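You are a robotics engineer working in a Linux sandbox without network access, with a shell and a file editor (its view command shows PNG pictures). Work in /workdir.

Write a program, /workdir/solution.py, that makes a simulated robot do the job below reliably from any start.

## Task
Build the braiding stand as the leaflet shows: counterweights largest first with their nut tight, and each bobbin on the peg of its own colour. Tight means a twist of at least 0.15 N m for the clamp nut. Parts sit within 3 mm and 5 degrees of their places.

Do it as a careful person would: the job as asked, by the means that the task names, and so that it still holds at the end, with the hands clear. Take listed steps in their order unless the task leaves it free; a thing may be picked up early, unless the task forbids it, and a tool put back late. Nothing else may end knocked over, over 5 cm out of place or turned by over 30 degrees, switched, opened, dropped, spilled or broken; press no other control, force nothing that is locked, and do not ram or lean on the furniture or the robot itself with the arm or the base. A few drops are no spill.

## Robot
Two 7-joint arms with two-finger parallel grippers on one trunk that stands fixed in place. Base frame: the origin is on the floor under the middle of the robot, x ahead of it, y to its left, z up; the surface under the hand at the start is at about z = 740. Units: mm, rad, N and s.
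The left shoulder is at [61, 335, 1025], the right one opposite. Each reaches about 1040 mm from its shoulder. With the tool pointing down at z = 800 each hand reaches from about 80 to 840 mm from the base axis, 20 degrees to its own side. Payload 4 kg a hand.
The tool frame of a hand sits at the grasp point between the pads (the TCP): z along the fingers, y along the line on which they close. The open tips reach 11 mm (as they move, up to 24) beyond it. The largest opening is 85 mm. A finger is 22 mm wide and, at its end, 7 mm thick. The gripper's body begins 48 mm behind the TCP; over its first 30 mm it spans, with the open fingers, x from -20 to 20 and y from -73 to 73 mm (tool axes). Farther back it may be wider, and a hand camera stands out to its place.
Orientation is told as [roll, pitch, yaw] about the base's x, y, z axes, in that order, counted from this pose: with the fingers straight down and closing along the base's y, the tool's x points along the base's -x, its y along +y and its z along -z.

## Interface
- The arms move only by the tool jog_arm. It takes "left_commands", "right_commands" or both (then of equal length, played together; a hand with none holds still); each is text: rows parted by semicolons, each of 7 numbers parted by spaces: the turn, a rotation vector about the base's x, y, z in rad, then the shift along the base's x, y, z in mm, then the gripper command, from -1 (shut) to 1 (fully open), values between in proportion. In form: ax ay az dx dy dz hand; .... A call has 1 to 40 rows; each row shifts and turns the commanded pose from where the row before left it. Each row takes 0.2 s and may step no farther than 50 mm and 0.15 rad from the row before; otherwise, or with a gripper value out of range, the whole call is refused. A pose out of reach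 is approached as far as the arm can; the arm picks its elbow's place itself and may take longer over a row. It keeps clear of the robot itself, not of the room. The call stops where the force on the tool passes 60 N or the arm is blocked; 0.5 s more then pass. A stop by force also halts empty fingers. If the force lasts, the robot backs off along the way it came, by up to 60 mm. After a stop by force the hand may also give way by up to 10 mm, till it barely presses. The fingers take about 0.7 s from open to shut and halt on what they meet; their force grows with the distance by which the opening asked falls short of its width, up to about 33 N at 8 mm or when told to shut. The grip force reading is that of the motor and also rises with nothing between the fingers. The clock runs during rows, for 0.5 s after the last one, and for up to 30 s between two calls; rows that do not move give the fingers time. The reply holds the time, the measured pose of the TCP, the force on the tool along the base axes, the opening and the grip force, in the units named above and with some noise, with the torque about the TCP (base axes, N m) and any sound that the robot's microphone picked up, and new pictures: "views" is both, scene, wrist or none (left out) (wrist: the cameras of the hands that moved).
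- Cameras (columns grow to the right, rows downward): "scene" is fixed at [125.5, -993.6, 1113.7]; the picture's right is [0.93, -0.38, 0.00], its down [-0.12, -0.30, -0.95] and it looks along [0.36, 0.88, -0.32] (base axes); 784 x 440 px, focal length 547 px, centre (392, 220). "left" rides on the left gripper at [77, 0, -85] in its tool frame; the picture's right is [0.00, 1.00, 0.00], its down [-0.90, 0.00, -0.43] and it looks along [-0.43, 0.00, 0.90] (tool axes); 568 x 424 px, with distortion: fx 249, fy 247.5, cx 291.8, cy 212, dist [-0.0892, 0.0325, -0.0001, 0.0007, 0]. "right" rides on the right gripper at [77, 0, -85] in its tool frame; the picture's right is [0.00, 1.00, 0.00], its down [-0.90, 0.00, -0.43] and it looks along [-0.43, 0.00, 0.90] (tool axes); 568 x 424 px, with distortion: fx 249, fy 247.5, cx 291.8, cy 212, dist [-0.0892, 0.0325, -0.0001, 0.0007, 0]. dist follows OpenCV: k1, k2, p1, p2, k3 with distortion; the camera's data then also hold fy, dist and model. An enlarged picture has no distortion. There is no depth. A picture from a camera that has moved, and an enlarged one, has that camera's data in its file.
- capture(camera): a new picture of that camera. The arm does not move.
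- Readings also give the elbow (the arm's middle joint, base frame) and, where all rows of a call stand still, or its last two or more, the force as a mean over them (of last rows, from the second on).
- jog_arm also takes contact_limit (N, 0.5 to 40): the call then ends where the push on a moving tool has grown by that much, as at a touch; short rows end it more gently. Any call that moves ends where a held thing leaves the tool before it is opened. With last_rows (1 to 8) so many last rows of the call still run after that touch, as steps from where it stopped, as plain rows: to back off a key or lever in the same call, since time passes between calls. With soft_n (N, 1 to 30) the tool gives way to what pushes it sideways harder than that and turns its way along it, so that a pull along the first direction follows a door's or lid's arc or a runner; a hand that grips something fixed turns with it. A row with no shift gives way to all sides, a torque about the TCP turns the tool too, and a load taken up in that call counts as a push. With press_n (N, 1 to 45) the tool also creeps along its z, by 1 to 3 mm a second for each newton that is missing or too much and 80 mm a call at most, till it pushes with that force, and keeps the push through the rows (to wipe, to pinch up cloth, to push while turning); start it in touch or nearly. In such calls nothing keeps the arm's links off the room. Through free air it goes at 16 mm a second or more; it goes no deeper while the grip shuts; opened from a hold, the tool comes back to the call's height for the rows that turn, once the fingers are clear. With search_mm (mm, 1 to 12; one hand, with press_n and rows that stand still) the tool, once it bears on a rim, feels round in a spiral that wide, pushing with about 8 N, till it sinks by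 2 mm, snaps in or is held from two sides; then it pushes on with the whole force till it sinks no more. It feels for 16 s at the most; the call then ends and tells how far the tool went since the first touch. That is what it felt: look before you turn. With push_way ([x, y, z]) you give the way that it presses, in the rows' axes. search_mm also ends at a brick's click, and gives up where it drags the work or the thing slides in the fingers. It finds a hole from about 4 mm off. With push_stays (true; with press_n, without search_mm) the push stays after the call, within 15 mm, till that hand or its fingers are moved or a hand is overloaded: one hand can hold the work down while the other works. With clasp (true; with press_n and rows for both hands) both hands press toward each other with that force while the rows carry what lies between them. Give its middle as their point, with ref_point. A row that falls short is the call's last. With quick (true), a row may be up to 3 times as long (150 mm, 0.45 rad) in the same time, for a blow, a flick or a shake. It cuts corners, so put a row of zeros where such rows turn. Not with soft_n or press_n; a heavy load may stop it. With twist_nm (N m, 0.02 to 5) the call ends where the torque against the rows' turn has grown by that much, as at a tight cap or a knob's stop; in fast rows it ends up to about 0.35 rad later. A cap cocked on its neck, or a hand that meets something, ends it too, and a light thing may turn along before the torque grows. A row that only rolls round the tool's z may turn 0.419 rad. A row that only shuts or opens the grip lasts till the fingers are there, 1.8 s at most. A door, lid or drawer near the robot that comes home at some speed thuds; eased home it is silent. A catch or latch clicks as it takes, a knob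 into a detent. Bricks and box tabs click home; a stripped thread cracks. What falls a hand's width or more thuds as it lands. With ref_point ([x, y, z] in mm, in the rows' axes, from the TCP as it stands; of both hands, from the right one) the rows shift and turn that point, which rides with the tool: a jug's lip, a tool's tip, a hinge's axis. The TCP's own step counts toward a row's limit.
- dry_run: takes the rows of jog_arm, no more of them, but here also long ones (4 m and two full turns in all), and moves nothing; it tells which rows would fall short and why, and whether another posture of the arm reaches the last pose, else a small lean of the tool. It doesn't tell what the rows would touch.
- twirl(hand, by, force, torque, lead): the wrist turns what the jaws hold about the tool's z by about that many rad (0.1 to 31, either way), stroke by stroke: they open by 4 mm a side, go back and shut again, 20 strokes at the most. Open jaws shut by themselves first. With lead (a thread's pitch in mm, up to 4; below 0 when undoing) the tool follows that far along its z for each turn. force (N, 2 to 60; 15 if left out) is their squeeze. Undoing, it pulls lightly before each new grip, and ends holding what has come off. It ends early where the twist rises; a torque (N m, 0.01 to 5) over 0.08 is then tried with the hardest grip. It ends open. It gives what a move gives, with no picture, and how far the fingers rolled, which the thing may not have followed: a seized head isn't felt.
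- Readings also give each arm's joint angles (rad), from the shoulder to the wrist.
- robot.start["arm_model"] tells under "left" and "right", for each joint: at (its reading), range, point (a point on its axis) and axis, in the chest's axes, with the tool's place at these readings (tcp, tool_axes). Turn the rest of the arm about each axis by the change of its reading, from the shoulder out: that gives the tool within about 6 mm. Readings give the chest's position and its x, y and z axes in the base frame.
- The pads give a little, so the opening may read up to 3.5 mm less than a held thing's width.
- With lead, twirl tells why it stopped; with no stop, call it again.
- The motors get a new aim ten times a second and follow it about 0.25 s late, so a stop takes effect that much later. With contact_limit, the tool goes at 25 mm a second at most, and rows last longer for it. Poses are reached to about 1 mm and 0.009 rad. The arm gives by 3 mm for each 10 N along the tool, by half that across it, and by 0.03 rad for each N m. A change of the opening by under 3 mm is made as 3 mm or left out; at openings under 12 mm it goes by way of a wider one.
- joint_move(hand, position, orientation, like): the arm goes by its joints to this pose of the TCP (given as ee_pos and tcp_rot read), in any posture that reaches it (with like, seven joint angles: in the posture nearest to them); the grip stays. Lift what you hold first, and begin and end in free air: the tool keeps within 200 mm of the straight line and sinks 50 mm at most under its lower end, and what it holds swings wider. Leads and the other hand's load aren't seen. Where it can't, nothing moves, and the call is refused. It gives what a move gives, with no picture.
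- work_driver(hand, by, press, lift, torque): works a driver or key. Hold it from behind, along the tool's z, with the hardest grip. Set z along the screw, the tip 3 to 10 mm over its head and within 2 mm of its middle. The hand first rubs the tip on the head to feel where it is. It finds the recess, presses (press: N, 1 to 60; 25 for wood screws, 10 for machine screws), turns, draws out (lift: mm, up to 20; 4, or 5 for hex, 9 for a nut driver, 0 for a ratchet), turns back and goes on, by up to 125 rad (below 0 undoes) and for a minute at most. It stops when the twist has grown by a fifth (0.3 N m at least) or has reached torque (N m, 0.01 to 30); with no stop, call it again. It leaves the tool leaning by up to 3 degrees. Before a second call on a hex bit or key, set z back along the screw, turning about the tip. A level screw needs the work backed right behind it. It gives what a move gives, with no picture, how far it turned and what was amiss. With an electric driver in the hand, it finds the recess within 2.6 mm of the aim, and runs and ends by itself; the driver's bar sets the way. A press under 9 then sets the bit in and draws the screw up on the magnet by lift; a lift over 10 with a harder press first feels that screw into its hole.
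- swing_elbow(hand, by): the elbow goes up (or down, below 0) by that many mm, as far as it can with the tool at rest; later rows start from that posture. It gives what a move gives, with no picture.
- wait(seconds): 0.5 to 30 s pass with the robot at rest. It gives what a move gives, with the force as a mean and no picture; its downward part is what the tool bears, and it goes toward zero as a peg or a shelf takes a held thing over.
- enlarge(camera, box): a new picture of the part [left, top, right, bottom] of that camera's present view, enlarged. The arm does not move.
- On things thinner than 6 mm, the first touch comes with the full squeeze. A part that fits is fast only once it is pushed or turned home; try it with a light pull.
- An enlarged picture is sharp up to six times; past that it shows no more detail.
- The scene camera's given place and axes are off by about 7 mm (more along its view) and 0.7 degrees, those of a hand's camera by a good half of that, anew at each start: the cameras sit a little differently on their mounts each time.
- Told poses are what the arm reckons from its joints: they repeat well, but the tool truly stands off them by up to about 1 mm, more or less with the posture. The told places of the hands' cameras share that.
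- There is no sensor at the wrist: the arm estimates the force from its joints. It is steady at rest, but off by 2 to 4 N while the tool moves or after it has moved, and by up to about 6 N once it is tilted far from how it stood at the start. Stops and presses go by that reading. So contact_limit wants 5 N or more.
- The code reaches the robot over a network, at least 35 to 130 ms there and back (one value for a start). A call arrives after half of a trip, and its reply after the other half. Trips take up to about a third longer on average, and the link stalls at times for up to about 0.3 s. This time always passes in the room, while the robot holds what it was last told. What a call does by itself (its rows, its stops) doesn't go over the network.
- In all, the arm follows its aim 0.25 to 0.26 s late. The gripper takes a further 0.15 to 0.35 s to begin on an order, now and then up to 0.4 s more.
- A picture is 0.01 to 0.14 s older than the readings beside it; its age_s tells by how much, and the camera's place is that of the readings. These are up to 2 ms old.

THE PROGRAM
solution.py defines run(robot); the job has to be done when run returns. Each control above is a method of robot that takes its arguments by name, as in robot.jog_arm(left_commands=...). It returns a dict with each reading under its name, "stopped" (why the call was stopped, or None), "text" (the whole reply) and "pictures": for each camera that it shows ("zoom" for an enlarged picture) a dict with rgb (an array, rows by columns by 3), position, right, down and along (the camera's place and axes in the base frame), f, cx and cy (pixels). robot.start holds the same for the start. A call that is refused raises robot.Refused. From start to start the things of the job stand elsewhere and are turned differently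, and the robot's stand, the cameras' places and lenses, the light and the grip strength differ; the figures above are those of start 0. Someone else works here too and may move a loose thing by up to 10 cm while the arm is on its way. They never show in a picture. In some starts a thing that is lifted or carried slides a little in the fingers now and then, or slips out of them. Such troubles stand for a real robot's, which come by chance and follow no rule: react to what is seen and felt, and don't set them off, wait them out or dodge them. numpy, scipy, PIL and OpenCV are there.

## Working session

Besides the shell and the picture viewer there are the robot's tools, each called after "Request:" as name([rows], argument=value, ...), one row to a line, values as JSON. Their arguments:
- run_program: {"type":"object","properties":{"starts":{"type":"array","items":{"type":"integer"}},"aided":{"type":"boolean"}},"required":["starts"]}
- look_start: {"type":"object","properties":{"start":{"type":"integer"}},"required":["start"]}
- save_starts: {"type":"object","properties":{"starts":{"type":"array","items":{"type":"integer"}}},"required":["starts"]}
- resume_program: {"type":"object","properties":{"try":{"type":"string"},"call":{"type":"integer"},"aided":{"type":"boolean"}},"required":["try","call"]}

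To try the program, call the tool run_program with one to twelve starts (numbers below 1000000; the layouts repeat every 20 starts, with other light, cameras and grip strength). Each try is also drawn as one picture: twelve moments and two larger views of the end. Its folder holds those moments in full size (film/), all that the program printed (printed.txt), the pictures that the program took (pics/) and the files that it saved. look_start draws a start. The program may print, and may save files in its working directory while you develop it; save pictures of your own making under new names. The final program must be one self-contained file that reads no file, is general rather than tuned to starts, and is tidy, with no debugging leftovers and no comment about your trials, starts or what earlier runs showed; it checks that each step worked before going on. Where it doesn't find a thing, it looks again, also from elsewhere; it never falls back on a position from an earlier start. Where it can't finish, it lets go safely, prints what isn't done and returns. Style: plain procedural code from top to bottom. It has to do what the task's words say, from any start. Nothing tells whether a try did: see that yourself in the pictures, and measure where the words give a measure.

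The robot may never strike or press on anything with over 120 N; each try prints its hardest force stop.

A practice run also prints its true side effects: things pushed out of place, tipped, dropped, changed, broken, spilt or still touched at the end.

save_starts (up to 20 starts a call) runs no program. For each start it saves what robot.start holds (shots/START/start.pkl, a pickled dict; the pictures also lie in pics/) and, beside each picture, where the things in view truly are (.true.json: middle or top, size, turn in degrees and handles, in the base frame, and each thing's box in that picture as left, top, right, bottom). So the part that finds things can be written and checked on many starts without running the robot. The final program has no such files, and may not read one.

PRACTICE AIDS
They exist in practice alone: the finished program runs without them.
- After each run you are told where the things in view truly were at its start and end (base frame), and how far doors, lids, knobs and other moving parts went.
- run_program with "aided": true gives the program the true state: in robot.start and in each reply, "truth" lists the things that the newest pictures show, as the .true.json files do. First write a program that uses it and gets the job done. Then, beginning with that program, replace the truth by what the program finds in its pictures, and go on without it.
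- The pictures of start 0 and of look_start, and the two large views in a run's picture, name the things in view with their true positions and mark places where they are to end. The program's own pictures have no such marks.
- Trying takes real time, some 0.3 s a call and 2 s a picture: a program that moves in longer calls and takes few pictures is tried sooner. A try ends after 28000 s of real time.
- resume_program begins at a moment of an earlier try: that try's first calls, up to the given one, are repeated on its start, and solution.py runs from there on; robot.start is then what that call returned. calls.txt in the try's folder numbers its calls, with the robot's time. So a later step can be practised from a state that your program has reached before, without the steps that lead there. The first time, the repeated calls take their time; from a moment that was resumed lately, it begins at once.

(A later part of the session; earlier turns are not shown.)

```bash
cd /workdir; cat dev/p1_const.py dev/p2_vision.py
```

```text
"""Builds the braiding stand: weights, nut, legs, rails, bobbins and top, in the leaflet's order."""
import itertools

import cv2
import numpy as np
from scipy.optimize import differential_evolution, least_squares, linear_sum_assignment
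from scipy.spatial.transform import Rotation

# ---------------------------------------------------------------- measures (mm and degrees)
UP = np.array([0.0, 0.0, 1.0])
SIDE = {"left": 1, "right": -1}
OTHER = {"left": "right", "right": "left"}
TOOL_DOWN = np.diag([-1.0, 1.0, -1.0])
CAMERA_AT = np.array([77.0, 0.0, -84.5])
CAMERA_AXES = np.array([[0, 1, 0], [-0.9026, 0, -0.4305], [-0.4305, 0, 0.9026]]).T
WRIST_BACK = 309.5
UPPER_ARM, FOREARM = 420.8, 314.4
SHOULDER = {"left": np.array([61.0, 335.0, 1025.0]), "right": np.array([60.0, -335.0, 1025.0])}
HOME = {"left": np.array([490.0, 500.0, 1085.0, 200.0, 0.0]), "right": np.array([490.0, -500.0, 1085.0, 160.0, 0.0])}
SURVEY_SPOTS = [(440, 330, 0), (600, 330, 15), (420, 60, 5), (520, 520, 20), (600, 100, 20), (440, 500, -10)]
LOOK_HEIGHT, HOVER = 65.0, 14.0
LEAST_TILT, MOST_TILT = -40.0, 62.0
TABLE = 740.0

BASE_RADIUS, BASE_HEIGHT = 125.0, 24.0
PEG_CIRCLE, PEG_HEIGHT, PATCH_RADIUS = 98.0, 26.0, 22.5
ROD_HEIGHT, SOCKET = 47.5, 12.0
LEG_PLACES = [(33.0, 42.0), (33.0, -42.0), (-33.0, 42.0), (-33.0, -42.0)]
TENON, LEG_SHOULDER, RACK_PITCH, RACK_HEIGHT = 14.0, 100.0, 54.0, 19.0
WEIGHTS = ["largest weight", "large weight", "small weight", "smallest weight"]
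RADIUS = {"largest weight": 26.0, "large weight": 22.0, "small weight": 18.0, "smallest weight": 14.0,
          "nut": 13.0, "leg": 10.0, "rail": 13.0, "bobbin": 18.0, "top": 80.0}
HEIGHT = {**dict.fromkeys(WEIGHTS, 9.0), "nut": 16.5, "leg": 180.0, "rail": 14.0, "bobbin": 38.0, "top": 22.0}
FLANGE_HEIGHT = 6.5
# Each part's shape as (radius, height), from its foot round to its top; the rail's is drawn out into a bar.
PROFILE = {**{kind: [(3.3, 0), (RADIUS[kind], 0), (RADIUS[kind], 9), (3.3, 9)] for kind in WEIGHTS},
           "nut": [(3, 0), (7, 0), (7, 6), (12.4, 6), (12.4, 16.5), (3, 16.5)],
           "leg": [(0, 0), (6, 0), (6, 14), (10, 14), (10, 100), (7, 100), (7, 180), (0, 180)],
           "rail": [(0, 0), (13, 0), (13, 14), (0, 14)], "top": [(22, 0), (80, 0), (80, 22), (22, 22)],
           "bobbin": [(4.4, 0), (18, 0), (18, 6.5), (17.3, 6.5), (17.3, 31.5), (18, 31.5), (18, 38), (4.4, 38)]}
MADE_OF = {**dict.fromkeys(WEIGHTS, "brass"), "nut": "black", "rail": "walnut",
           **dict.fromkeys(("leg", "bobbin", "top"), "wood")}
# How far a part can slide down in the fingers and still be held.
SLACK = {**dict.fromkeys(WEIGHTS, 6.0), "nut": 8.0, "leg": 26.0, "rail": 8.0, "bobbin": 22.0, "top": 12.0}

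# Colours as log(red / green), log(blue / green) against the table top; the patches in their order round the base.
PATCHES = {"yellow": (0.11, -0.91), "purple": (0.32, 0.66), "green": (-0.55, -0.48), "pink": (0.39, 0.28),
           "blue": (-0.33, 0.60), "orange": (0.47, -0.48), "red": (0.89, 0.17), "teal": (-0.82, 0.08)}
THREADS = {"yellow": (0.16, -1.27), "purple": (0.43, 0.78), "green": (-0.70, -0.68), "pink": (0.49, 0.30),
           "blue": (-0.55, 0.70), "orange": (0.60, -0.95), "red": (1.22, 0.21), "teal": (-1.17, 0.04)}
FLANGE = (0.12, -0.15)
GRID = 2.0
BOBBIN_ORDER = ["purple", "yellow", "teal", "red", "orange", "blue", "pink", "green"]

LEAFLET_LEAN, LEAFLET_HALF_WIDTH, LEAFLET_LENGTH = 62.0, 210.0, 297.0
LEAFLET_DRAWINGS = [(100, 28, 20), (-101, 38, 27), (151, 110, 13), (50, 110, 13), (-50, 110, 13), (-151, 110, 13),
                    (151, 211, 22), (50, 200, 13), (-50, 192, 12), (-151, 197, 12)]
LEAFLET_BLANKS = [(185, 35, 15), (152, 35, 10), (48, 35, 10), (0, 30, 15), (-48, 30, 10), (-152, 38, 10),
                  (-188, 38, 15), (100, 112, 10), (0, 112, 10), (-100, 112, 10), (195, 112, 7), (-195, 112, 7),
                  (100, 72, 0), (-101, 80, 0), (92, 225, 6), (-108, 228, 8), (-130, 278, 10)]

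# What is known at present: the arms, the things on the table and the parts that are built in.
ARM = {}
WORLD = {}


class Trouble(Exception):
    """A step did not work; the text says what was seen or felt."""


# ---------------------------------------------------------------- geometry
def turn_z(degrees):
    c, s = np.cos(np.radians(degrees)), np.sin(np.radians(degrees))
    return np.array([[c, -s, 0], [s, c, 0], [0, 0, 1]])


def turn_y(degrees):
    c, s = np.cos(np.radians(degrees)), np.sin(np.radians(degrees))
    return np.array([[c, 0, s], [0, 1, 0], [-s, 0, c]])


def tool_axes(yaw, tilt):
    """The tool pointing down, tilted about its closing line, then turned about the vertical."""
    return turn_z(yaw) @ turn_y(tilt) @ TOOL_DOWN


def wrap(degrees, period=360.0):
    return (degrees + period / 2) % period - period / 2


def bearing(vector):
    return np.degrees(np.arctan2(vector[1], vector[0]))


def heading(degrees):
    return turn_z(degrees)[:, 0]


def apart(a, b):
    return float(np.hypot(a[0] - b[0], a[1] - b[1]))


def ramp(values, zero, one):
    return np.clip((values - zero) / (one - zero), 0, 1)


def circle(centre, radius, count, first=0.0, last=360.0):
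    """Points and tangents of a level circle or arc, counter-clockwise from above."""
    a = np.radians(first + (last - first) * (np.arange(count) + 0.5) / count)
    points = np.asarray(centre, float) + radius * np.c_[np.cos(a), np.sin(a), 0 * a]
    return points, np.c_[-np.sin(a), np.cos(a), 0 * a]


def segment(start, end, count):
    share = (np.arange(count)[:, None] + 0.5) / count
    way = np.asarray(end, float) - start
    return start + share * way, np.tile(way / np.linalg.norm(way), (count, 1))


def joined(outlines):
    return np.vstack([o[0] for o in outlines]), np.vstack([o[1] for o in outlines])


def on_base(x, y, z=0.0):
    """A place given in the base's own axes, from the middle of its upper face."""
    return WORLD["base"][:3] + turn_z(WORLD["base"][3]) @ np.array([x, y, z])


def peg_place(colour):
    return PEG_CIRCLE * heading(22.5 + 45 * list(PATCHES).index(colour))[:2]


def tip_reach(gap):
    """How far the finger tips reach beyond the TCP at this opening."""
    return np.sqrt(57.5 ** 2 - (gap / 2 - 5.5) ** 2) - 33.0


def hand_blocks(gap):
    """The hand as blocks in the tool frame, each a pair of level rectangles (x0, x1, y0, y1, z)."""
    h, t = gap / 2, tip_reach(gap)
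    finger = [((-11, 11, h, h + 7.5, t), (-11, 11, h, h + 7.5, t - 38)),
              ((-8, 8, h + 7, h + 12, t - 6), (-10, 10, h + 7, h + 16, t - 40)),
              ((-14, 14, h + 2, h + 31, t - 44), (-14, 14, 30, 68, -88)),
              ((-20, 20, h + 1, h + 15, t - 44), (-20, 20, 7, 20, -80))]
    mirrored = [tuple((x0, x1, -y1, -y0, z) for x0, x1, y0, y1, z in block) for block in finger]
    return finger + mirrored + [((-18, 18, -28, 28, -66), (-22, 22, -36, 36, -97))]


def block_points(block, spacing):
    near, far = np.array(block, float)
    points = []
    for share in np.linspace(0, 1, 2 + int(abs(far[4] - near[4]) / spacing)):
        x0, x1, y0, y1, z = near + share * (far - near)
        xs = np.linspace(x0, x1, 2 + int((x1 - x0) / spacing))
        ys = np.linspace(y0, y1, 2 + int((y1 - y0) / spacing))
        points += [(x, y, z) for x in xs for y in ys if share == 0 or x in (x0, x1) or y in (y0, y1)]
    return np.array(points)


def hand_points(gap, spacing):
    """Points on the outside of the fingers, the gripper's body, its camera and the wrist."""
    camera = ((36, 102, -14, 14, -82), (36, 102, -14, 14, -122))
    housing = ((30, 72, -46, 46, -147), (30, 72, -46, 46, -185))
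    box = ((-55, -33, -15, 15, -83), (-55, -33, -15, 15, -124))
    rings = [circle(z * UP, 38 if z > -142 else 41, int(270 / spacing))[0] for z in np.arange(-97, -250, -spacing)]
    return np.vstack([block_points(block, spacing) for block in hand_blocks(gap) + [camera, housing, box]] + rings)


def part_points(kind):
    """Points on the outside of a part, from its foot."""
    levels = np.linspace(0, HEIGHT[kind], 2 + int(HEIGHT[kind] / 20))
    if kind == "rail":
        return np.array([(x, y, z) for x in np.linspace(-47, 47, 6) for y in (-13, 13) for z in levels])
    return np.vstack([circle(z * UP, RADIUS[kind], 8 + int(RADIUS[kind] / 3))[0] for z in levels])


def facets(kind):
    """Small facets that cover a part: their places, from the part's middle, and their outward normals times area."""
    unit = circle(0 * UP, 1.01, 16, -11.25, 348.75)[0]
    if kind == "rail":
        unit = unit / abs(unit).max(1, keepdims=True) * [47 / 13, 1, 0]
    corners = np.array(PROFILE[kind], float) - [0, HEIGHT[kind] / 2]
    spacing = max(RADIUS[kind], HEIGHT[kind]) / 30 + 2
    profile = np.vstack([np.linspace(a, b, 2 + int(np.linalg.norm(b - a) / spacing))[:-1]
                         for a, b in zip(corners, corners[1:])] + [corners[-1]])
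    mesh = profile[:, :1, None] * unit + profile[:, 1:, None] * UP
    beside = np.roll(mesh, -1, 1)
    places = (mesh[1:] + mesh[:-1] + beside[1:] + beside[:-1]) / 4
    return places.reshape(-1, 3), np.cross(beside[1:] - mesh[:-1], mesh[1:] - beside[:-1]).reshape(-1, 3) / 2


def depth_below(kind, leans):
    """How far the lowest point of a leaning part lies below its middle."""
    radii, heights = (np.array(PROFILE[kind], float) * [47 / 13 if kind == "rail" else 1, 1]).T
    leans = np.radians(leans)[..., None]
    return (radii * abs(np.sin(leans)) - (heights - HEIGHT[kind] / 2) * np.cos(leans)).max(-1)
# ---------------------------------------------------------------- pictures
def measured_tool(reply, hand):
    turned = Rotation.from_euler("xyz", reply[hand + "_tcp_rot"]).as_matrix()
    return np.array(reply[hand + "_ee_pos"], float), turned @ TOOL_DOWN


def mounted(view, mount):
    """The view with its camera at this offset (mm and mrad) from the nominal mount."""
    position, axes = view["tool"]
    turned = Rotation.from_rotvec(np.asarray(mount[3:]) / 1000).as_matrix()
    return {**view, "origin": position + axes @ (CAMERA_AT + mount[:3]), "axes": axes @ turned @ CAMERA_AXES}


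def project(view, points):
    local = (np.asarray(points, float) - view["origin"]) @ view["axes"]
    depth = np.maximum(local[..., 2], 1.0)
    x, y = np.clip(local[..., 0] / depth, -3, 3), np.clip(local[..., 1] / depth, -3, 3)
    k1, k2, p1, p2, k3 = view["dist"]
    r2 = x * x + y * y
    scale = 1 + r2 * (k1 + r2 * (k2 + r2 * k3))
    u = x * scale + 2 * p1 * x * y + p2 * (r2 + 2 * x * x)
    v = y * scale + p1 * (r2 + 2 * y * y) + 2 * p2 * x * y
    return np.stack([view["cx"] - 0.5 + view["f"] * u, view["cy"] - 0.5 + view["fy"] * v], -1)


def sample(image, pixels, how=cv2.INTER_LINEAR):
    pixels = np.asarray(pixels, np.float32)
    grid = pixels.reshape(-1, pixels.shape[-2], 2)
    return cv2.remap(image, grid[..., 0], grid[..., 1], how).reshape(pixels.shape[:-1] + image.shape[2:])


def hide(view, points, margin=2):
    """Marks the part of the picture that the hull of these points covers."""
    hull = cv2.convexHull(np.round(project(view, points)).clip(-5000, 5000).astype(np.int32))
    cv2.fillConvexPoly(view["free"], hull, 0.0)
    cv2.polylines(view["free"], [hull], True, 0.0, 2 * margin + 1)


def copy_of(view):
    """A copy of a view in which more may be hidden."""
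    return {**view, "free": view["free"].copy(), "shares": {}}


def make_view(reply, hand, picture):
    """A hand camera's picture with its geometry and the part of it that the fingers leave free."""
    view = {"hand": hand, "reply": reply, "tool": measured_tool(reply, hand), "f": picture["f"], "cx": picture["cx"],
            "fy": picture.get("fy", picture["f"]), "cy": picture["cy"], "dist": picture.get("dist", [0.0] * 5),
            "image": cv2.GaussianBlur(np.asarray(picture["rgb"], np.float32), (0, 0), 0.7)}
    view = {**mounted(view, ARM[hand]["mount"]), "shares": {}}
    view["free"] = np.zeros(view["image"].shape[:2], np.float32)
    view["free"][3:-3, 3:-3] = 1
    position, axes = view["tool"]
    for block in hand_blocks(reply[hand + "_finger_gap"]):
        hide(view, position + block_points(block, 25) @ axes.T, 3 if ARM[hand]["calibrated"] else 14)
    return view


def tint(view):
    """Per pixel: log red over green, log blue over green and log green, all against the table top."""
    if "tint" not in view:
        logs = np.log(view["image"] + 8)
        tints = np.dstack([logs[..., 0] - logs[..., 1], logs[..., 2] - logs[..., 1], logs[..., 1]])
        seen = tints[::3, ::3][view["free"][::3, ::3] > 0]
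        pale = seen[(abs(seen[:, 0] - 0.04) < 0.13) & (seen[:, 1] > -0.24) & (seen[:, 1] < 0) & (seen[:, 2] > 4.6)]
        arm = ARM[view["hand"]]
        if len(pale) > 0.12 * len(seen) or "white" not in arm:
            pale = pale if len(pale) > 50 else seen
            arm["white"] = np.median(pale[pale[:, 2] >= np.percentile(pale[:, 2], 45)], 0)
        view["tint"] = (tints - arm["white"]).astype(np.float32)
    return view["tint"]


def thread_shares(tints):
    """How much each of these tints looks like each of the threads."""
    tints, pure = tints[..., :2] - np.float32(FLANGE), np.float32(list(THREADS.values())) - np.float32(FLANGE)
    strength = np.clip(tints @ pure.T / (pure ** 2).sum(1), 0, 1.1)
    misses = np.linalg.norm(tints[..., None, :] - strength[..., None] * pure, axis=-1)
    return (misses == misses.min(-1, keepdims=True)) * ramp(misses, 0.25, 0.1) * ramp(strength, 0.25, 0.75)


def material(view, name):
    """How much each pixel looks like this material, from 0 to 1."""
    if name not in view["shares"]:
        r, b, v = np.moveaxis(tint(view), 2, 0)
        if name == "table":
            share = ramp(abs(r), 0.10, 0.06) * ramp(b, -0.14, -0.08) * ramp(b, 0.07, 0.04) * ramp(v, -0.75, -0.55)
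        elif name == "wood":
            share = (ramp(r, 0.03, 0.09) * ramp(r, 0.34, 0.27) * ramp(b, -0.05, -0.11) * ramp(b, -0.55, -0.42)
                     * ramp(v, -0.95, -0.7))
        elif name == "brass":
            glare = ramp(b, -0.05, -0.14) * ramp(r, 0.07, 0.03) * ramp(v, -0.1, 0.0)
            share = np.maximum(ramp(b + 0.3 * r, -0.24, -0.36) * ramp(r, 0.38, 0.3) * ramp(r, -0.2, -0.1), glare)
        elif name == "walnut":
            share = (ramp(r, 0.07, 0.14) * ramp(r, 0.5, 0.4) * ramp(b, -0.32, -0.22) * ramp(b, 0.12, 0.04)
                     * ramp(v, -0.4, -0.55))
        elif name == "slate":
            share = ramp(r, 0.05, 0.0) * ramp(r, -0.25, -0.15) * ramp(b - r, 0.04, 0.09) * ramp(v, -0.2, -0.35)
        elif name == "black":
            share = ramp(v, -0.6, -0.85) * ramp(abs(r), 0.16, 0.1) * ramp(abs(b - 0.06), 0.26, 0.18)
        elif name in PATCHES:
            share = ramp(np.hypot(r - PATCHES[name][0], b - PATCHES[name][1]), 0.33, 0.2)
        else:
            share = thread_shares(tint(view))[..., list(THREADS).index(name.removesuffix(" thread"))]
        view["shares"][name] = (share * view["free"]).astype(np.float32)
    return view["shares"][name]


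def share_at(view, name, points):
    """The share of the material among those of the points that are in sight, and how many of them are."""
< truncated lines 306-520 >
..."""
    poses = np.asarray(poses, float)[..., None, :]
    c, s = np.cos(np.radians(poses[..., 2])), np.sin(np.radians(poses[..., 2]))
    x, y = poses[..., 0] + c * points[:, 0] - s * points[:, 1], poses[..., 1] + s * points[:, 0] + c * points[:, 1]
    return np.stack([x, y, np.broadcast_to(WORLD["table"] + points[:, 2], x.shape)], -1)


def best_pose(merit, guess, stages):
    """The pose with the highest merit on ever finer lattices round the guess, and that merit."""
    for reach, step in stages:
        axes = [centre + np.arange(-r, r + 0.01, s) for centre, r, s in zip(guess, reach, step)]
        poses = np.stack(np.meshgrid(*axes), -1).reshape(-1, len(guess))
        merits = merit(poses)
        guess = poses[merits.argmax()]
    return guess, float(merits.max())


def rail_merit(view, poses):
    def share(name, *rectangles):
        points = np.vstack([patch(*rectangle, 11, 9) for rectangle in rectangles])
        value, seen = share_at(view, name, placed_at(poses, points))
        return value * ramp(seen, 0.3, 0.7)

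    sides = [share("table", (-40, 40, y, y + 5)) for y in (-26, 21)]
    ends = [share("table", (x, x + 5, -10, 10)) for x in (-59, 54)]
    body = share("walnut", (-20, 20, -10, 10), (-45, 45, -11, -10), (-45, 45, 10, 11))
    return body * np.sqrt(sides[0] * sides[1]) * (0.5 + 0.25 * (ends[0] + ends[1]))


def slot_points(slot):
    return np.array([(RACK_PITCH * (slot - 1.5), 0, z) for z in range(30, 185, 15)])


def rack_merit(view, poses):
    def share(name, points):
        value, seen = share_at(view, name, placed_at(poses, points))
        return value * ramp(seen, 0.2, 0.6)

    rims = np.vstack([patch(-102, 102, y, y + 6, RACK_HEIGHT, 14) for y in (-22, 16)])
    sides = [share("table", patch(-100, 100, y, y + 4, 8, 20)) for y in (-44, 40)]
    legs = np.sort([share("wood", slot_points(slot)) for slot in range(4)], axis=0)
    count = max(1, sum(job["kind"] == "leg" for job in WORLD["jobs"]))
    return np.sqrt(share("slate", rims) * np.sqrt(sides[0] * sides[1])) * legs[-count:].mean(0)


def find_bars(view):
    found = []
    for kind, name, height, radius, merit, reach in (("rail", "walnut", 11, 11, rail_merit, 24),
                                                     ("rack", "slate", RACK_HEIGHT, 22, rack_merit, 84)):
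        score = plan_share(view, name, height, ring(0, radius))
        score *= ramp(plan_share(view, "table", height, ring(2 * radius, 3 * radius)), 0.2, 0.55)
        for at, _ in peaks(view, score, 0.4, 2 * reach + 20, 6):
            starts = [[*(at + along * heading(yaw) + across * heading(yaw + 90))[:2], yaw] for yaw in range(0, 180, 6)
                      for along in np.linspace(-reach, reach, 15) for across in (-radius / 3, 0, radius / 3)]
            pose, s = best_pose(lambda poses: merit(view, poses), starts[merit(view, starts).argmax()],
                                [([8, 8, 6], [2, 2, 2])])
            if s > 0.45:
                found.append({"kind": kind, "at": np.array([*pose[:2], WORLD["table"]]), "yaw": pose[2], "score": s})
    return found


def find_parts(view):
    """The loose parts that a wide picture shows on the table, best first."""
    view, found = with_grid(view), []
    for part in sorted(find_round_parts(view) + find_bars(view), key=lambda part: -part["score"]):
        on_table = apart(part["at"], WORLD["base"]) > BASE_RADIUS + 5 and part["at"][0] > WORLD["edge"]
        if on_table and all(apart(part["at"], other["at"]) > 22 for other in found):
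            found.append({"yaw": 0.0, "lean": 0.0, **part})
    for rack in [part for part in found if part["kind"] == "rack"][:1]:
        for slot in range(4):
            points = placed_at([*rack["at"][:2], rack["yaw"]], slot_points(slot))
            wood, seen = share_at(view, "wood", points)
            if wood > 0.55 and seen > 0.5:
                foot = np.array([*points[0, :2], WORLD["table"] + RACK_HEIGHT - TENON])
                found.append({"kind": "leg", "at": foot, "yaw": 0.0, "lean": 0.0, "score": rack["score"]})
    return found


# ---------------------------------------------------------------- measuring things closely
def barrel(eye, radius, low, high, count):
    """The two sides of an upright cylinder as the eye sees them, and the near part of its lower rim."""
    toward, half = bearing(eye), np.degrees(np.arccos(min(radius / np.hypot(*eye[:2]), 0.98)))
    feet = [radius * heading(toward + side * half) for side in (-1, 1)]
    sides = [segment(foot + low * UP, foot + high * UP, count) for foot in feet]
    return sides + [circle(low * UP, radius, int(radius), toward - half, toward + half)]


def part_outline(kind, eye):
    """The edges of a part that an eye above it sees, all in the part's own axes."""
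    r, h, away = RADIUS[kind], HEIGHT[kind], bearing(eye) + 180
    if kind == "leg":
        return joined([circle((h - 2) * UP, 7, 12, away - 90, away + 90), circle(h * UP, 5, 10, away + 90, away + 270),
                       circle(LEG_SHOULDER * UP, r, 14, away + 70, away + 290)]
                      + barrel(eye, 6.8, LEG_SHOULDER, h - 2, 16)[:2] + barrel(eye, 9.7, TENON, LEG_SHOULDER, 16))
    if kind == "rail":
        corners = np.array([(47, r, h), (-47, r, h), (-47, -r, h), (47, -r, h)])
        sides = [segment(corners[k - 1], corners[k], 24 if k % 2 else 8) for k in range(4)]
        return joined(sides + [circle([x, 0, h], 7.75, 20) for x in (-33, 33)])
    if kind == "top":
        dots = [circle([*place, h + 0.4], 3.9, 18) for place in LEG_PLACES]
        return joined([circle(20.7 * UP, 77.8, 48), circle(15.2 * UP, 21.9, 30)] + dots)
    if kind == "bobbin":
        rims = [barrel(eye, r, level, h, 1)[2] for level in (1, 32.5)]
        return joined([circle((h - 1.3) * UP, r, 40), circle(h * UP, 4.4, 20)] + rims + barrel(eye, 17.3, 8.2, 30, 5))
    if kind == "nut":
        a = np.radians(np.arange(0, 360, 5.0))
        rim = (11.9 + 0.6 * np.cos(12 * a))[:, None] * np.c_[np.cos(a), np.sin(a), 0 * a]
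        along, near = np.roll(rim, -1, 0) - np.roll(rim, 1, 0), np.argsort(-rim @ eye)[:24]
        return joined([(rim + h * UP, along), (rim[near] + 6 * UP, along[near]), circle(h * UP, 3.1, 16)])
    return joined([circle(h * UP, r - 0.45, 48), circle(h * UP, 3.3, 16)] + barrel(eye, r - 0.2, 0.3, h, 1))


def edge_strength(view, points, tangents):
    """For each of many outlines, how strong the picture's edges along it are."""
    if "slopes" not in view:
        soft = cv2.GaussianBlur(view["image"], (0, 0), 0.8)
        view["slopes"] = [cv2.Sobel(soft, -1, *order, scale=1 / 8) for order in ((1, 0), (0, 1))]
    pixels = project(view, points)
    along = project(view, points + 0.05 * tangents) - pixels
    along /= np.maximum(np.linalg.norm(along, axis=-1, keepdims=True), 1e-9)
    slope = sample(view["slopes"][1], pixels) * along[..., :1] - sample(view["slopes"][0], pixels) * along[..., 1:]
    free = sample(view["free"], pixels)
    return (np.tanh(np.linalg.norm(slope, axis=-1) / 12) * free).sum(-1) / (free.sum(-1) + 0.2 * free.shape[-1])


def fit_part(view, kind, foot, axes, stages, spread, pivot=0.0):
    """Where a part stands in a picture, near a guess: its foot, its axes and the share of its outline on edges.

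    It is sought by a shift (mm) and a turn (degrees) about its point at the pivot's height; both count along the
    level axes of the hand: ahead, along the closing line, and up."""
    frame = turn_z(bearing(view["tool"][1][:, 1]) - 90)

    def pose(numbers):
        turned = Rotation.from_rotvec(np.radians(numbers[..., 3:]) @ frame.T).as_matrix() @ axes
        return foot + pivot * (axes[:, 2] - turned[..., 2]) + numbers[..., :3] @ frame.T, turned

    def outline(numbers, view):
        place, turned = pose(numbers)
        points, tangents = part_outline(kind, (view["origin"] - place) @ turned)
        return place + points @ turned.T, tangents @ turned.T

    def merit(trials):
        places, turns = pose(trials)
        eye = (view["origin"] - foot) @ axes
        points, tangents = [local @ turns.transpose(0, 2, 1) for local in part_outline(kind, eye)]
        nearness = 1 - 0.006 * np.linalg.norm(trials[:, :3], axis=1)
        return edge_strength(view, places[:, None] + points, tangents) * nearness

    start = best_pose(merit, np.zeros(6), stages)[0]
    numbers, on_edge, in_sight = fit_outline([view], outline, start, spread, (3, 2, 2))
    return *pose(numbers), on_edge * ramp(in_sight, 0.1, 0.3)


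def hide_part(view, kind, foot, axes, margin=2):
    hide(view, foot + part_points(kind) @ axes.T, margin)


def refit_base(view, held=None, spans=(6, 4, 2.5)):
    """Takes the base's pose anew from a picture; tells whether its patches and holes are near where they were."""
    view = copy_of(view)
    for part in WORLD["built"]:
        hide_part(view, part["kind"], on_base(*part["seat"]), turn_z(WORLD["base"][3]))
    if held is not None:
        hide_part(view, *held)
    pose, on_edge, in_sight = fit_outline([view], lambda pose, _: base_outline(pose), WORLD["base"], [4, 4, 0.3, 2],
                                          spans)
    if on_edge > 0.6 and in_sight > 0.08:
        WORLD["base"] = pose
    return on_edge > 0.6 or in_sight <= 0.08


# ---------------------------------------------------------------- parts that have fallen
def telling_material(job):
    return job["label"] + " thread" if job["kind"] == "bobbin" else MADE_OF[job["kind"]]


def unexplained(view, job, things):
    """A copy of the view without what could be taken for the job's part: these things, and some of the base."""
    view, name = with_grid(view), telling_material(job)
    for thing in things:
        if thing["kind"] != "rack":
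            hide_part(view, thing["kind"], thing["at"], axes_of(thing))
        elif name == "black":
            box = np.vstack([patch(-112, 112, -27, 27, z, 300) for z in (0, RACK_HEIGHT)])
            hide(view, placed_at([*thing["at"][:2], thing["yaw"]], box))
    for colour in PATCHES:
        foot = on_base(*peg_place(colour))
        hide(view, np.vstack([circle(foot + z * UP, 4, 8)[0] for z in (0, PEG_HEIGHT)]))
    alike = copy_of(view)
    if name == "walnut":
        hide(alike, np.vstack([circle(on_base(0, 0, z), BASE_RADIUS, 40)[0] for z in (0, -BASE_HEIGHT)]))
    elif name == "black":
        for place in LEG_PLACES:
            hide(alike, circle(on_base(*place), 7, 12)[0])
    for colour in {"brass": ("yellow", "orange"), job["label"] + " thread": (job["label"],)}.get(name, ()):
        hide(alike, circle(on_base(*peg_place(colour)), PATCH_RADIUS, 24)[0])
    body, telling = material(view, MADE_OF[job["kind"]]), material(alike, name)
    doubt = material(view, name) - telling
    view["shares"][name] = telling
    view["evidence"] = np.dstack([2 * body - view["free"], 2 * telling + doubt - view["free"], view["free"] - doubt])
    return view


def stray_places(view, job):
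    """Where an unexplained view shows patches of the part's material on the table or the base, the largest first."""
    kind = job["kind"]
    score = plan_share(view, telling_material(job), 15, ring(0, 0.55 * min(RADIUS[kind], HEIGHT[kind], 14)))
    grounded = plan_share(view, "table", 15, ring(RADIUS[kind] + 12, RADIUS[kind] + 42), 0.3) > 0.35
    grounded |= np.linalg.norm(view["grid"] - WORLD["base"][:2], axis=2) < BASE_RADIUS + 20
    grounded &= view["grid"][..., 0] > WORLD["edge"]
    count, blobs = cv2.connectedComponents(cv2.dilate(np.uint8(score > 0.6), np.ones((5, 5), np.uint8)))
    least, most = {"leg": (150, 5000), "top": (500, 20000), "nut": (45, 900)}.get(kind, (45, 2500))
    cells = [view["grid"][blobs == k] for k in range(1, count) if grounded[blobs == k].mean() > 0.5]
    return [np.array([*blob.mean(0), WORLD["table"] + 15])
            for blob in sorted(cells, key=len, reverse=True) if least < len(blob) < most]


def overlap(views, kind, middles, axes):
    """For each pose of a part: how much of the unexplained views speaks for it, less what speaks against it, and how
    much of them it covers."""
    points, areas = facets(kind)
    channel = (abs(points[:, 2]) < HEIGHT[kind] / 2 - FLANGE_HEIGHT) | (kind != "bobbin")
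    places, normals = middles[:, None] + points @ axes.transpose(0, 2, 1), areas @ axes.transpose(0, 2, 1)
    merit, covered = 0.0, 0.0
    for view in views:
        rays = view["origin"] - places
        sizes = np.maximum((normals * rays).sum(-1), 0) / np.linalg.norm(rays, axis=-1) ** 3
        evidence = sample(view["evidence"], project(view, places))
        merit = merit + (sizes * np.where(channel, evidence[..., 1], evidence[..., 0])).sum(1)
        covered = covered + (sizes * evidence[..., 2]).sum(1)
    return merit, covered


def match_shape(views, kind, poses_of, low, high):
    """The numbers within these bounds whose pose covers the part best in the views, and how well (up to 1)."""
    trials = np.random.default_rng(0).uniform(low, high, (8, 500, len(low)))
    merits, covered = np.hstack([overlap(views, kind, *poses_of(batch)) for batch in trials])
    likely = trials.reshape(-1, len(low))[np.argsort(-merits - 0.7 * covered)[:70]]
    best = differential_evolution(lambda numbers: -overlap(views, kind, *poses_of(numbers.T))[0], list(zip(low, high)),
                                  init=likely, maxiter=70, tol=0, polish=False, seed=0, vectorized=True,
                                  updating="deferred").x
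    merit, covered = overlap(views, kind, *poses_of(best[None]))
    return best, merit[0] / (covered[0] + 0.001)


def fit_fallen(views, kind, near, columns):
    """The part as a loose thing, from unexplained views of a place near which it lies, or leans on the columns."""
    below = columns[(columns[:, 2] > 10) & (np.linalg.norm(columns[:, :2] - near[:2], axis=1) < columns[:, 2] + 40)]
    highest = min(below[:, 3].max(initial=WORLD["table"]) - WORLD["table"] + 4, 130)

    def poses_of(numbers):
        heights = WORLD["table"] + highest * numbers[:, 2] ** 2 + depth_below(kind, numbers[:, 4])
        return np.c_[numbers[:, :2], heights], Rotation.from_euler("ZY", numbers[:, 3:], degrees=True).as_matrix()

    reach, most_lean = {"leg": (70, 140), "nut": (25, 180), "bobbin": (30, 100)}.get(kind, (40, 55))
    numbers, score = match_shape(views, kind, poses_of, [*(near[:2] - reach), 0, -200, 0],
                                 [*(near[:2] + reach), 1, 200, most_lean])
    (middle,), _ = poses_of(numbers[None])
    yaw, lean = numbers[3], numbers[4] * (numbers[4] > 7)
    if kind == "bobbin" and lean > 80 and heading(yaw) @ middle > 0:
        yaw, lean = yaw + 180, 180 - lean
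    foot = middle - HEIGHT[kind] / 2 * turn_z(yaw) @ turn_y(lean)[:, 2]
    for level in (WORLD["table"], WORLD["base"][2]):
        foot[2] = level if not lean and abs(foot[2] - level) < 4 else foot[2]
    return {"kind": kind, "at": foot, "yaw": yaw, "lean": lean, "score": score}
```

```bash
cd /workdir; sed -n 108,330p dev/p2_vision.py
```

```text
def share_at(view, name, points):
    """The share of the material among those of the points that are in sight, and how many of them are."""
    pixels = project(view, points)
    seen = sample(view["free"], pixels).sum(-1)
    return sample(material(view, name), pixels).sum(-1) / np.maximum(seen, 1), seen / pixels.shape[-2]


def edges_near(view, outline, span):
    """Looks across an outline for the nearest strong edge: its pixels, the normals, and which are usable."""
    points, tangents = outline
    pixels = project(view, points)
    along = project(view, points + 0.05 * tangents) - pixels
    along /= np.maximum(np.linalg.norm(along, axis=1), 1e-9)[:, None]
    normals = np.c_[-along[:, 1], along[:, 0]]
    steps = np.arange(-span - 1, span + 1.01, 0.5)
    lines = pixels[:, None] + steps[None, :, None] * normals[:, None]
    colours = sample(view["image"], lines, cv2.INTER_CUBIC)
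    slope = np.linalg.norm(colours[:, 2:] - colours[:, :-2], axis=2)
    before, here, after = slope[:, :-2], slope[:, 1:-1], slope[:, 2:]
    merit = here * ((here >= before) & (here >= after)) * (1 - 0.5 * (steps[2:-2] / span) ** 2)
    rows, best = np.arange(len(points)), merit.argmax(1)
    a, b, c = before[rows, best], here[rows, best], after[rows, best]
    found = pixels + (steps[best + 2] + 0.25 * (a - c) / np.minimum(a - 2 * b + c, -1e-3))[:, None] * normals
    in_sight = sample(view["free"], pixels) > 0.99
    return found, normals, in_sight & (merit[rows, best] > 4) & (sample(view["free"], found) > 0.99), in_sight


def fit_outline(views, outline, guess, spread, spans, placed=None):
    """Fits the numbers of outline(numbers, view) to the edges in the views, held loosely to the guess.

    Returns the numbers, the share of the outline in sight that lies on an edge, and the share in sight."""
    guess, spread = np.array(guess, float), np.array(spread, float)
    placed = placed or (lambda numbers, view: view)
    numbers = guess.copy()

    def misses(trial):
        return np.concatenate([((project(placed(trial, view), outline(trial, view)[0]) - found) * normals).sum(1)[ok]
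                               for view, (found, normals, ok, _) in zip(views, seen)])

    def costs(trial):
        scaled = misses(trial) / max(0.4, span / 5)
        return np.r_[np.sign(scaled) * np.sqrt(np.log1p(scaled ** 2)), 3 * (trial - guess) / spread]

    for span in spans:
        seen = [edges_near(placed(numbers, view), outline(numbers, view), span) for view in views]
        numbers = least_squares(costs, numbers, x_scale=np.minimum(spread, 1), max_nfev=25).x
    in_sight = np.concatenate([s[3] for s in seen])
    on_edge = (abs(misses(numbers)) < max(0.9, spans[-1] / 3)).sum()
    return numbers, on_edge / max(in_sight.sum(), 1), in_sight.mean()


# ---------------------------------------------------------------- finding things
def with_grid(view):
    """A copy of the view with a level grid over the part of the table that it shows, and the leaflet hidden."""
    view = copy_of(view)
    if WORLD["leaflet"] is not None:
        corners = [(s * LEAFLET_HALF_WIDTH, v) for s in (-1, 1) for v in np.linspace(0, LEAFLET_LENGTH, 12)]
        points = leaflet_points(WORLD["leaflet"], corners)
        points = points[(points - view["origin"]) @ view["axes"][:, 2] > 30]
        if len(points) > 2:
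            hide(view, points, 0)
    view["grid"] = np.stack(np.meshgrid(np.arange(120, 1000, 20.0), np.arange(-820, 900, 20.0), indexing="ij"), -1)
    shown = view["grid"][sample(view["free"], grid_pixels(view, 20)) > 0]
    shown = shown if len(shown) else view["origin"][None, :2]
    spans = [np.arange(low - 50, high + 50, GRID) for low, high in zip(shown.min(0), shown.max(0))]
    view["grid"] = np.stack(np.meshgrid(*spans, indexing="ij"), -1)
    return view


def grid_pixels(view, height):
    cells = np.dstack([view["grid"], np.full(view["grid"].shape[:2], WORLD["table"] + height)])
    pixels, rays = project(view, cells).astype(np.float32), cells - view["origin"]
    pixels[np.linalg.norm(rays, axis=2) > np.minimum(-2.0 * rays[..., 2], 750)] = -10
    return pixels


def plan_pixels(view, height):
    """Where the cells of the grid, at this height over the table, lie in the picture."""
    if ("plan", height) not in view:
        view["plan", height] = grid_pixels(view, height)
    return view["plan", height]


def plan_share(view, name, height, stencil, least_seen=0.6):
    """At each cell: the share of a material under a stencil laid there."""
    pixels, stencil = plan_pixels(view, height), stencil.astype(np.float32) / stencil.sum()
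    seen = cv2.filter2D(sample(view["free"], pixels), -1, stencil, borderType=cv2.BORDER_CONSTANT)
    share = cv2.filter2D(sample(material(view, name), pixels), -1, stencil, borderType=cv2.BORDER_CONSTANT)
    return np.clip(share / np.maximum(seen, least_seen), 0, 1)


def ring(inner, outer):
    steps = GRID * np.arange(-int(outer / GRID), int(outer / GRID) + 1)
    radius = np.hypot(steps[:, None], steps[None, :])
    return (radius >= inner) & (radius <= outer)


def peaks(view, score, least, spacing, most=12):
    score, found = score.copy(), []
    while len(found) < most and score.max() > least:
        i, j = np.unravel_index(score.argmax(), score.shape)
        found.append((np.array([*view["grid"][i, j], WORLD["table"]]), float(score[i, j])))
        cv2.circle(score, (int(j), int(i)), int(spacing / GRID), 0.0, -1)
    return found


def base_outline(pose, colours=tuple(PATCHES), holes=tuple(LEG_PLACES)):
    parts = [circle([*peg_place(colour), 0.3], PATCH_RADIUS, 36) for colour in colours]
    points, tangents = joined(parts + [circle([*place, 0.0], 6.0, 16) for place in holes])
    axes = turn_z(pose[3])
    return pose[:3] + points @ axes.T, tangents @ axes.T


def find_base(views):
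    """The base's pose from its ring of coloured patches, or None."""
    deck, spots = WORLD["table"] + BASE_HEIGHT, []
    for view in map(with_grid, views):
        for colour in PATCHES:
            score = plan_share(view, colour, BASE_HEIGHT, ring(0, 21), 0.8)
            spots += [(colour, place[:2]) for place, _ in peaks(view, score, 0.3, 40, 3)]
    best, best_count = None, 2
    for colour, place in spots:
        for yaw in np.arange(0, 360, 3.0):
            axes = turn_z(yaw)[:2, :2]
            middle = place - axes @ peg_place(colour)
            misses = [(c, apart(middle + axes @ peg_place(c), p)) for c, p in spots]
            count = sum(max([1 - miss / 30 for c, miss in misses if c == name and miss < 20], default=0)
                        for name in PATCHES)
            if count > best_count:
                best, best_count = np.array([*middle, deck, wrap(yaw)]), count
    return best


def leaflet_points(pose, places):
    """Places on the leaflet (across, up the sheet) for poses (x, y, yaw) of the middle of its lower edge."""
    pose, places, lean = np.asarray(pose, float)[..., None, :], np.asarray(places, float), np.radians(LEAFLET_LEAN)
    back, across, yaw = places[:, 1] * np.cos(lean), places[:, 0], np.radians(pose[..., 2])
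    x = pose[..., 0] + back * np.cos(yaw) - across * np.sin(yaw)
    y = pose[..., 1] + back * np.sin(yaw) + across * np.cos(yaw)
    return np.stack([x, y, np.broadcast_to(WORLD["table"] + 3 + places[:, 1] * np.sin(lean), x.shape)], -1)


def find_leaflet(views):
    """The leaflet's pose from the pattern of its drawings and blanks, or None."""
    def spots(discs):
        return [(u + r * du, v + r * dv) for u, v, r in discs for du, dv in ((1, 0), (-1, 0), (0, 1), (0, -1))]

    def scores(poses):
        sums = np.zeros((2, 2, len(poses)))
        for view in views:
            r, b, v = np.moveaxis(tint(view), 2, 0)
            paper = ramp(v, -0.6, -0.4) * ramp(abs(r), 0.1, 0.05) * ramp(b, -0.05, 0.0) * view["free"]
            ink = ramp(r, 0.04, 0.1) * ramp(v, -0.1, -0.3) * view["free"]
            for row, (image, discs) in enumerate(((ink, LEAFLET_DRAWINGS), (paper, LEAFLET_BLANKS))):
                pixels = project(view, leaflet_points(poses, spots(discs)))
                sums[row] += [sample(image.astype(np.float32), pixels).sum(1), sample(view["free"], pixels).sum(1)]
        return np.prod(sums[:, 0] / (sums[:, 1] + 12), axis=0)

    pose, score = best_pose(scores, [WORLD["base"][0] + 230, WORLD["base"][1], 0],
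                            [([130, 240, 36], [10, 15, 6]), ([12, 15, 6], [3, 3, 1.5])])
    return pose if score > 0.25 else None


def find_table_edge(views):
    """How far ahead of the robot the table begins."""
    xs = np.arange(100, WORLD["base"][0], 5.0)
    strips = np.array([[(x, y, WORLD["table"]) for y in range(-400, 401, 20)] for x in xs])
    shares, seen = np.moveaxis([share_at(view, "table", strips) for view in views], 1, 0)
    return min([*xs[(shares * seen).sum(0) > 0.4 * seen.sum(0) + 0.01], WORLD["base"][0] - BASE_RADIUS])


def thread_votes(view, foot):
    """How much of each thread colour shows on the side of a bobbin that stands here."""
    toward = bearing(view["origin"] - foot)
    side = np.vstack([circle(foot + z * UP, 16.5, 9, toward - 50, toward + 50)[0] for z in range(7, 30, 3)])
    rays = view["origin"] - side
    at_flange = side + rays * ((foot[2] + 33 - side[:, 2]) / rays[:, 2])[:, None]
    side = side[np.linalg.norm(at_flange[:, :2] - foot[:2], axis=1) > 18.5]
    if len(side) == 0:
        return dict.fromkeys(THREADS, 0.0)
    pixels = project(view, side)
    votes = thread_shares(sample(tint(view), pixels)) * sample(view["free"], pixels)[:, None]
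    return dict(zip(THREADS, votes.sum(0)))


def find_round_parts(view):
    found = []
    for kind in WEIGHTS:
        r, h = RADIUS[kind], HEIGHT[kind] - 2
        score = plan_share(view, "brass", h, ring(r - 7, r - 1)) * plan_share(view, "brass", h, ring(5, r))
        score *= (1 - plan_share(view, "brass", h, ring(r + 2, r + 6))) ** 2
        score *= ramp(plan_share(view, "table", h, ring(r + 5, r + 13)), 0.15, 0.6)
        found += [{"kind": kind, "at": at, "score": s} for at, s in peaks(view, score, 0.4, 40, 4)]
    h = HEIGHT["nut"] - 3
    score = plan_share(view, "black", h, ring(0, 11)) * (1 - plan_share(view, "black", h, ring(18, 26))) ** 2
    score *= ramp(plan_share(view, "table", h, ring(19, 28)), 0.3, 0.75)
    found += [{"kind": "nut", "at": at, "score": s} for at, s in peaks(view, score, 0.5, 40, 2)]
    h = HEIGHT["top"]
    score = plan_share(view, "wood", h, ring(26, 72)) * (1 - plan_share(view, "wood", h, ring(87, 100)))
    score *= (1 - 0.7 * plan_share(view, "wood", h, ring(0, 16))) * (1 - plan_share(view, "walnut", h, ring(26, 72)))
    found += [{"kind": "top", "at": at, "score": s} for at, s in peaks(view, score, 0.55, 100, 1)]
    h = HEIGHT["bobbin"]
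    light = sample(tint(view)[..., 2].copy(), plan_pixels(view, h))
    hole, face = [cv2.filter2D(light, -1, (k / k.sum()).astype(np.float32)) for k in (ring(0, 2.9), ring(7, 15))]
    score = plan_share(view, "wood", h, ring(7, 15), 0.9) * ramp(face - hole, 0.1, 0.7)
    score *= (1 - plan_share(view, "wood", h, ring(22, 30))) * ramp(plan_share(view, "table", h, ring(22, 34)), 0, 0.3)
    return found + [{"kind": "bobbin", "at": at, "score": s} for at, s in peaks(view, score, 0.4, 30)]


def patch(x_from, x_to, y_from, y_to, z, spacing):
    """Points that fill a level rectangle."""
    return np.array([(x, y, z) for x in np.linspace(x_from, x_to, 2 + int((x_to - x_from) / spacing))
                     for y in np.linspace(y_from, y_to, 2 + int((y_to - y_from) / spacing))])


def placed_at(poses, points):
    """Points given in a thing's own axes, for each of its poses (x, y, yaw) on the table."""
    poses = np.asarray(poses, float)[..., None, :]
    c, s = np.cos(np.radians(poses[..., 2])), np.sin(np.radians(poses[..., 2]))
    x, y = poses[..., 0] + c * points[:, 0] - s * points[:, 1], poses[..., 1] + s * points[:, 0] + c * points[:, 1]
    return np.stack([x, y, np.broadcast_to(WORLD["table"] + points[:, 2], x.shape)], -1)
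```

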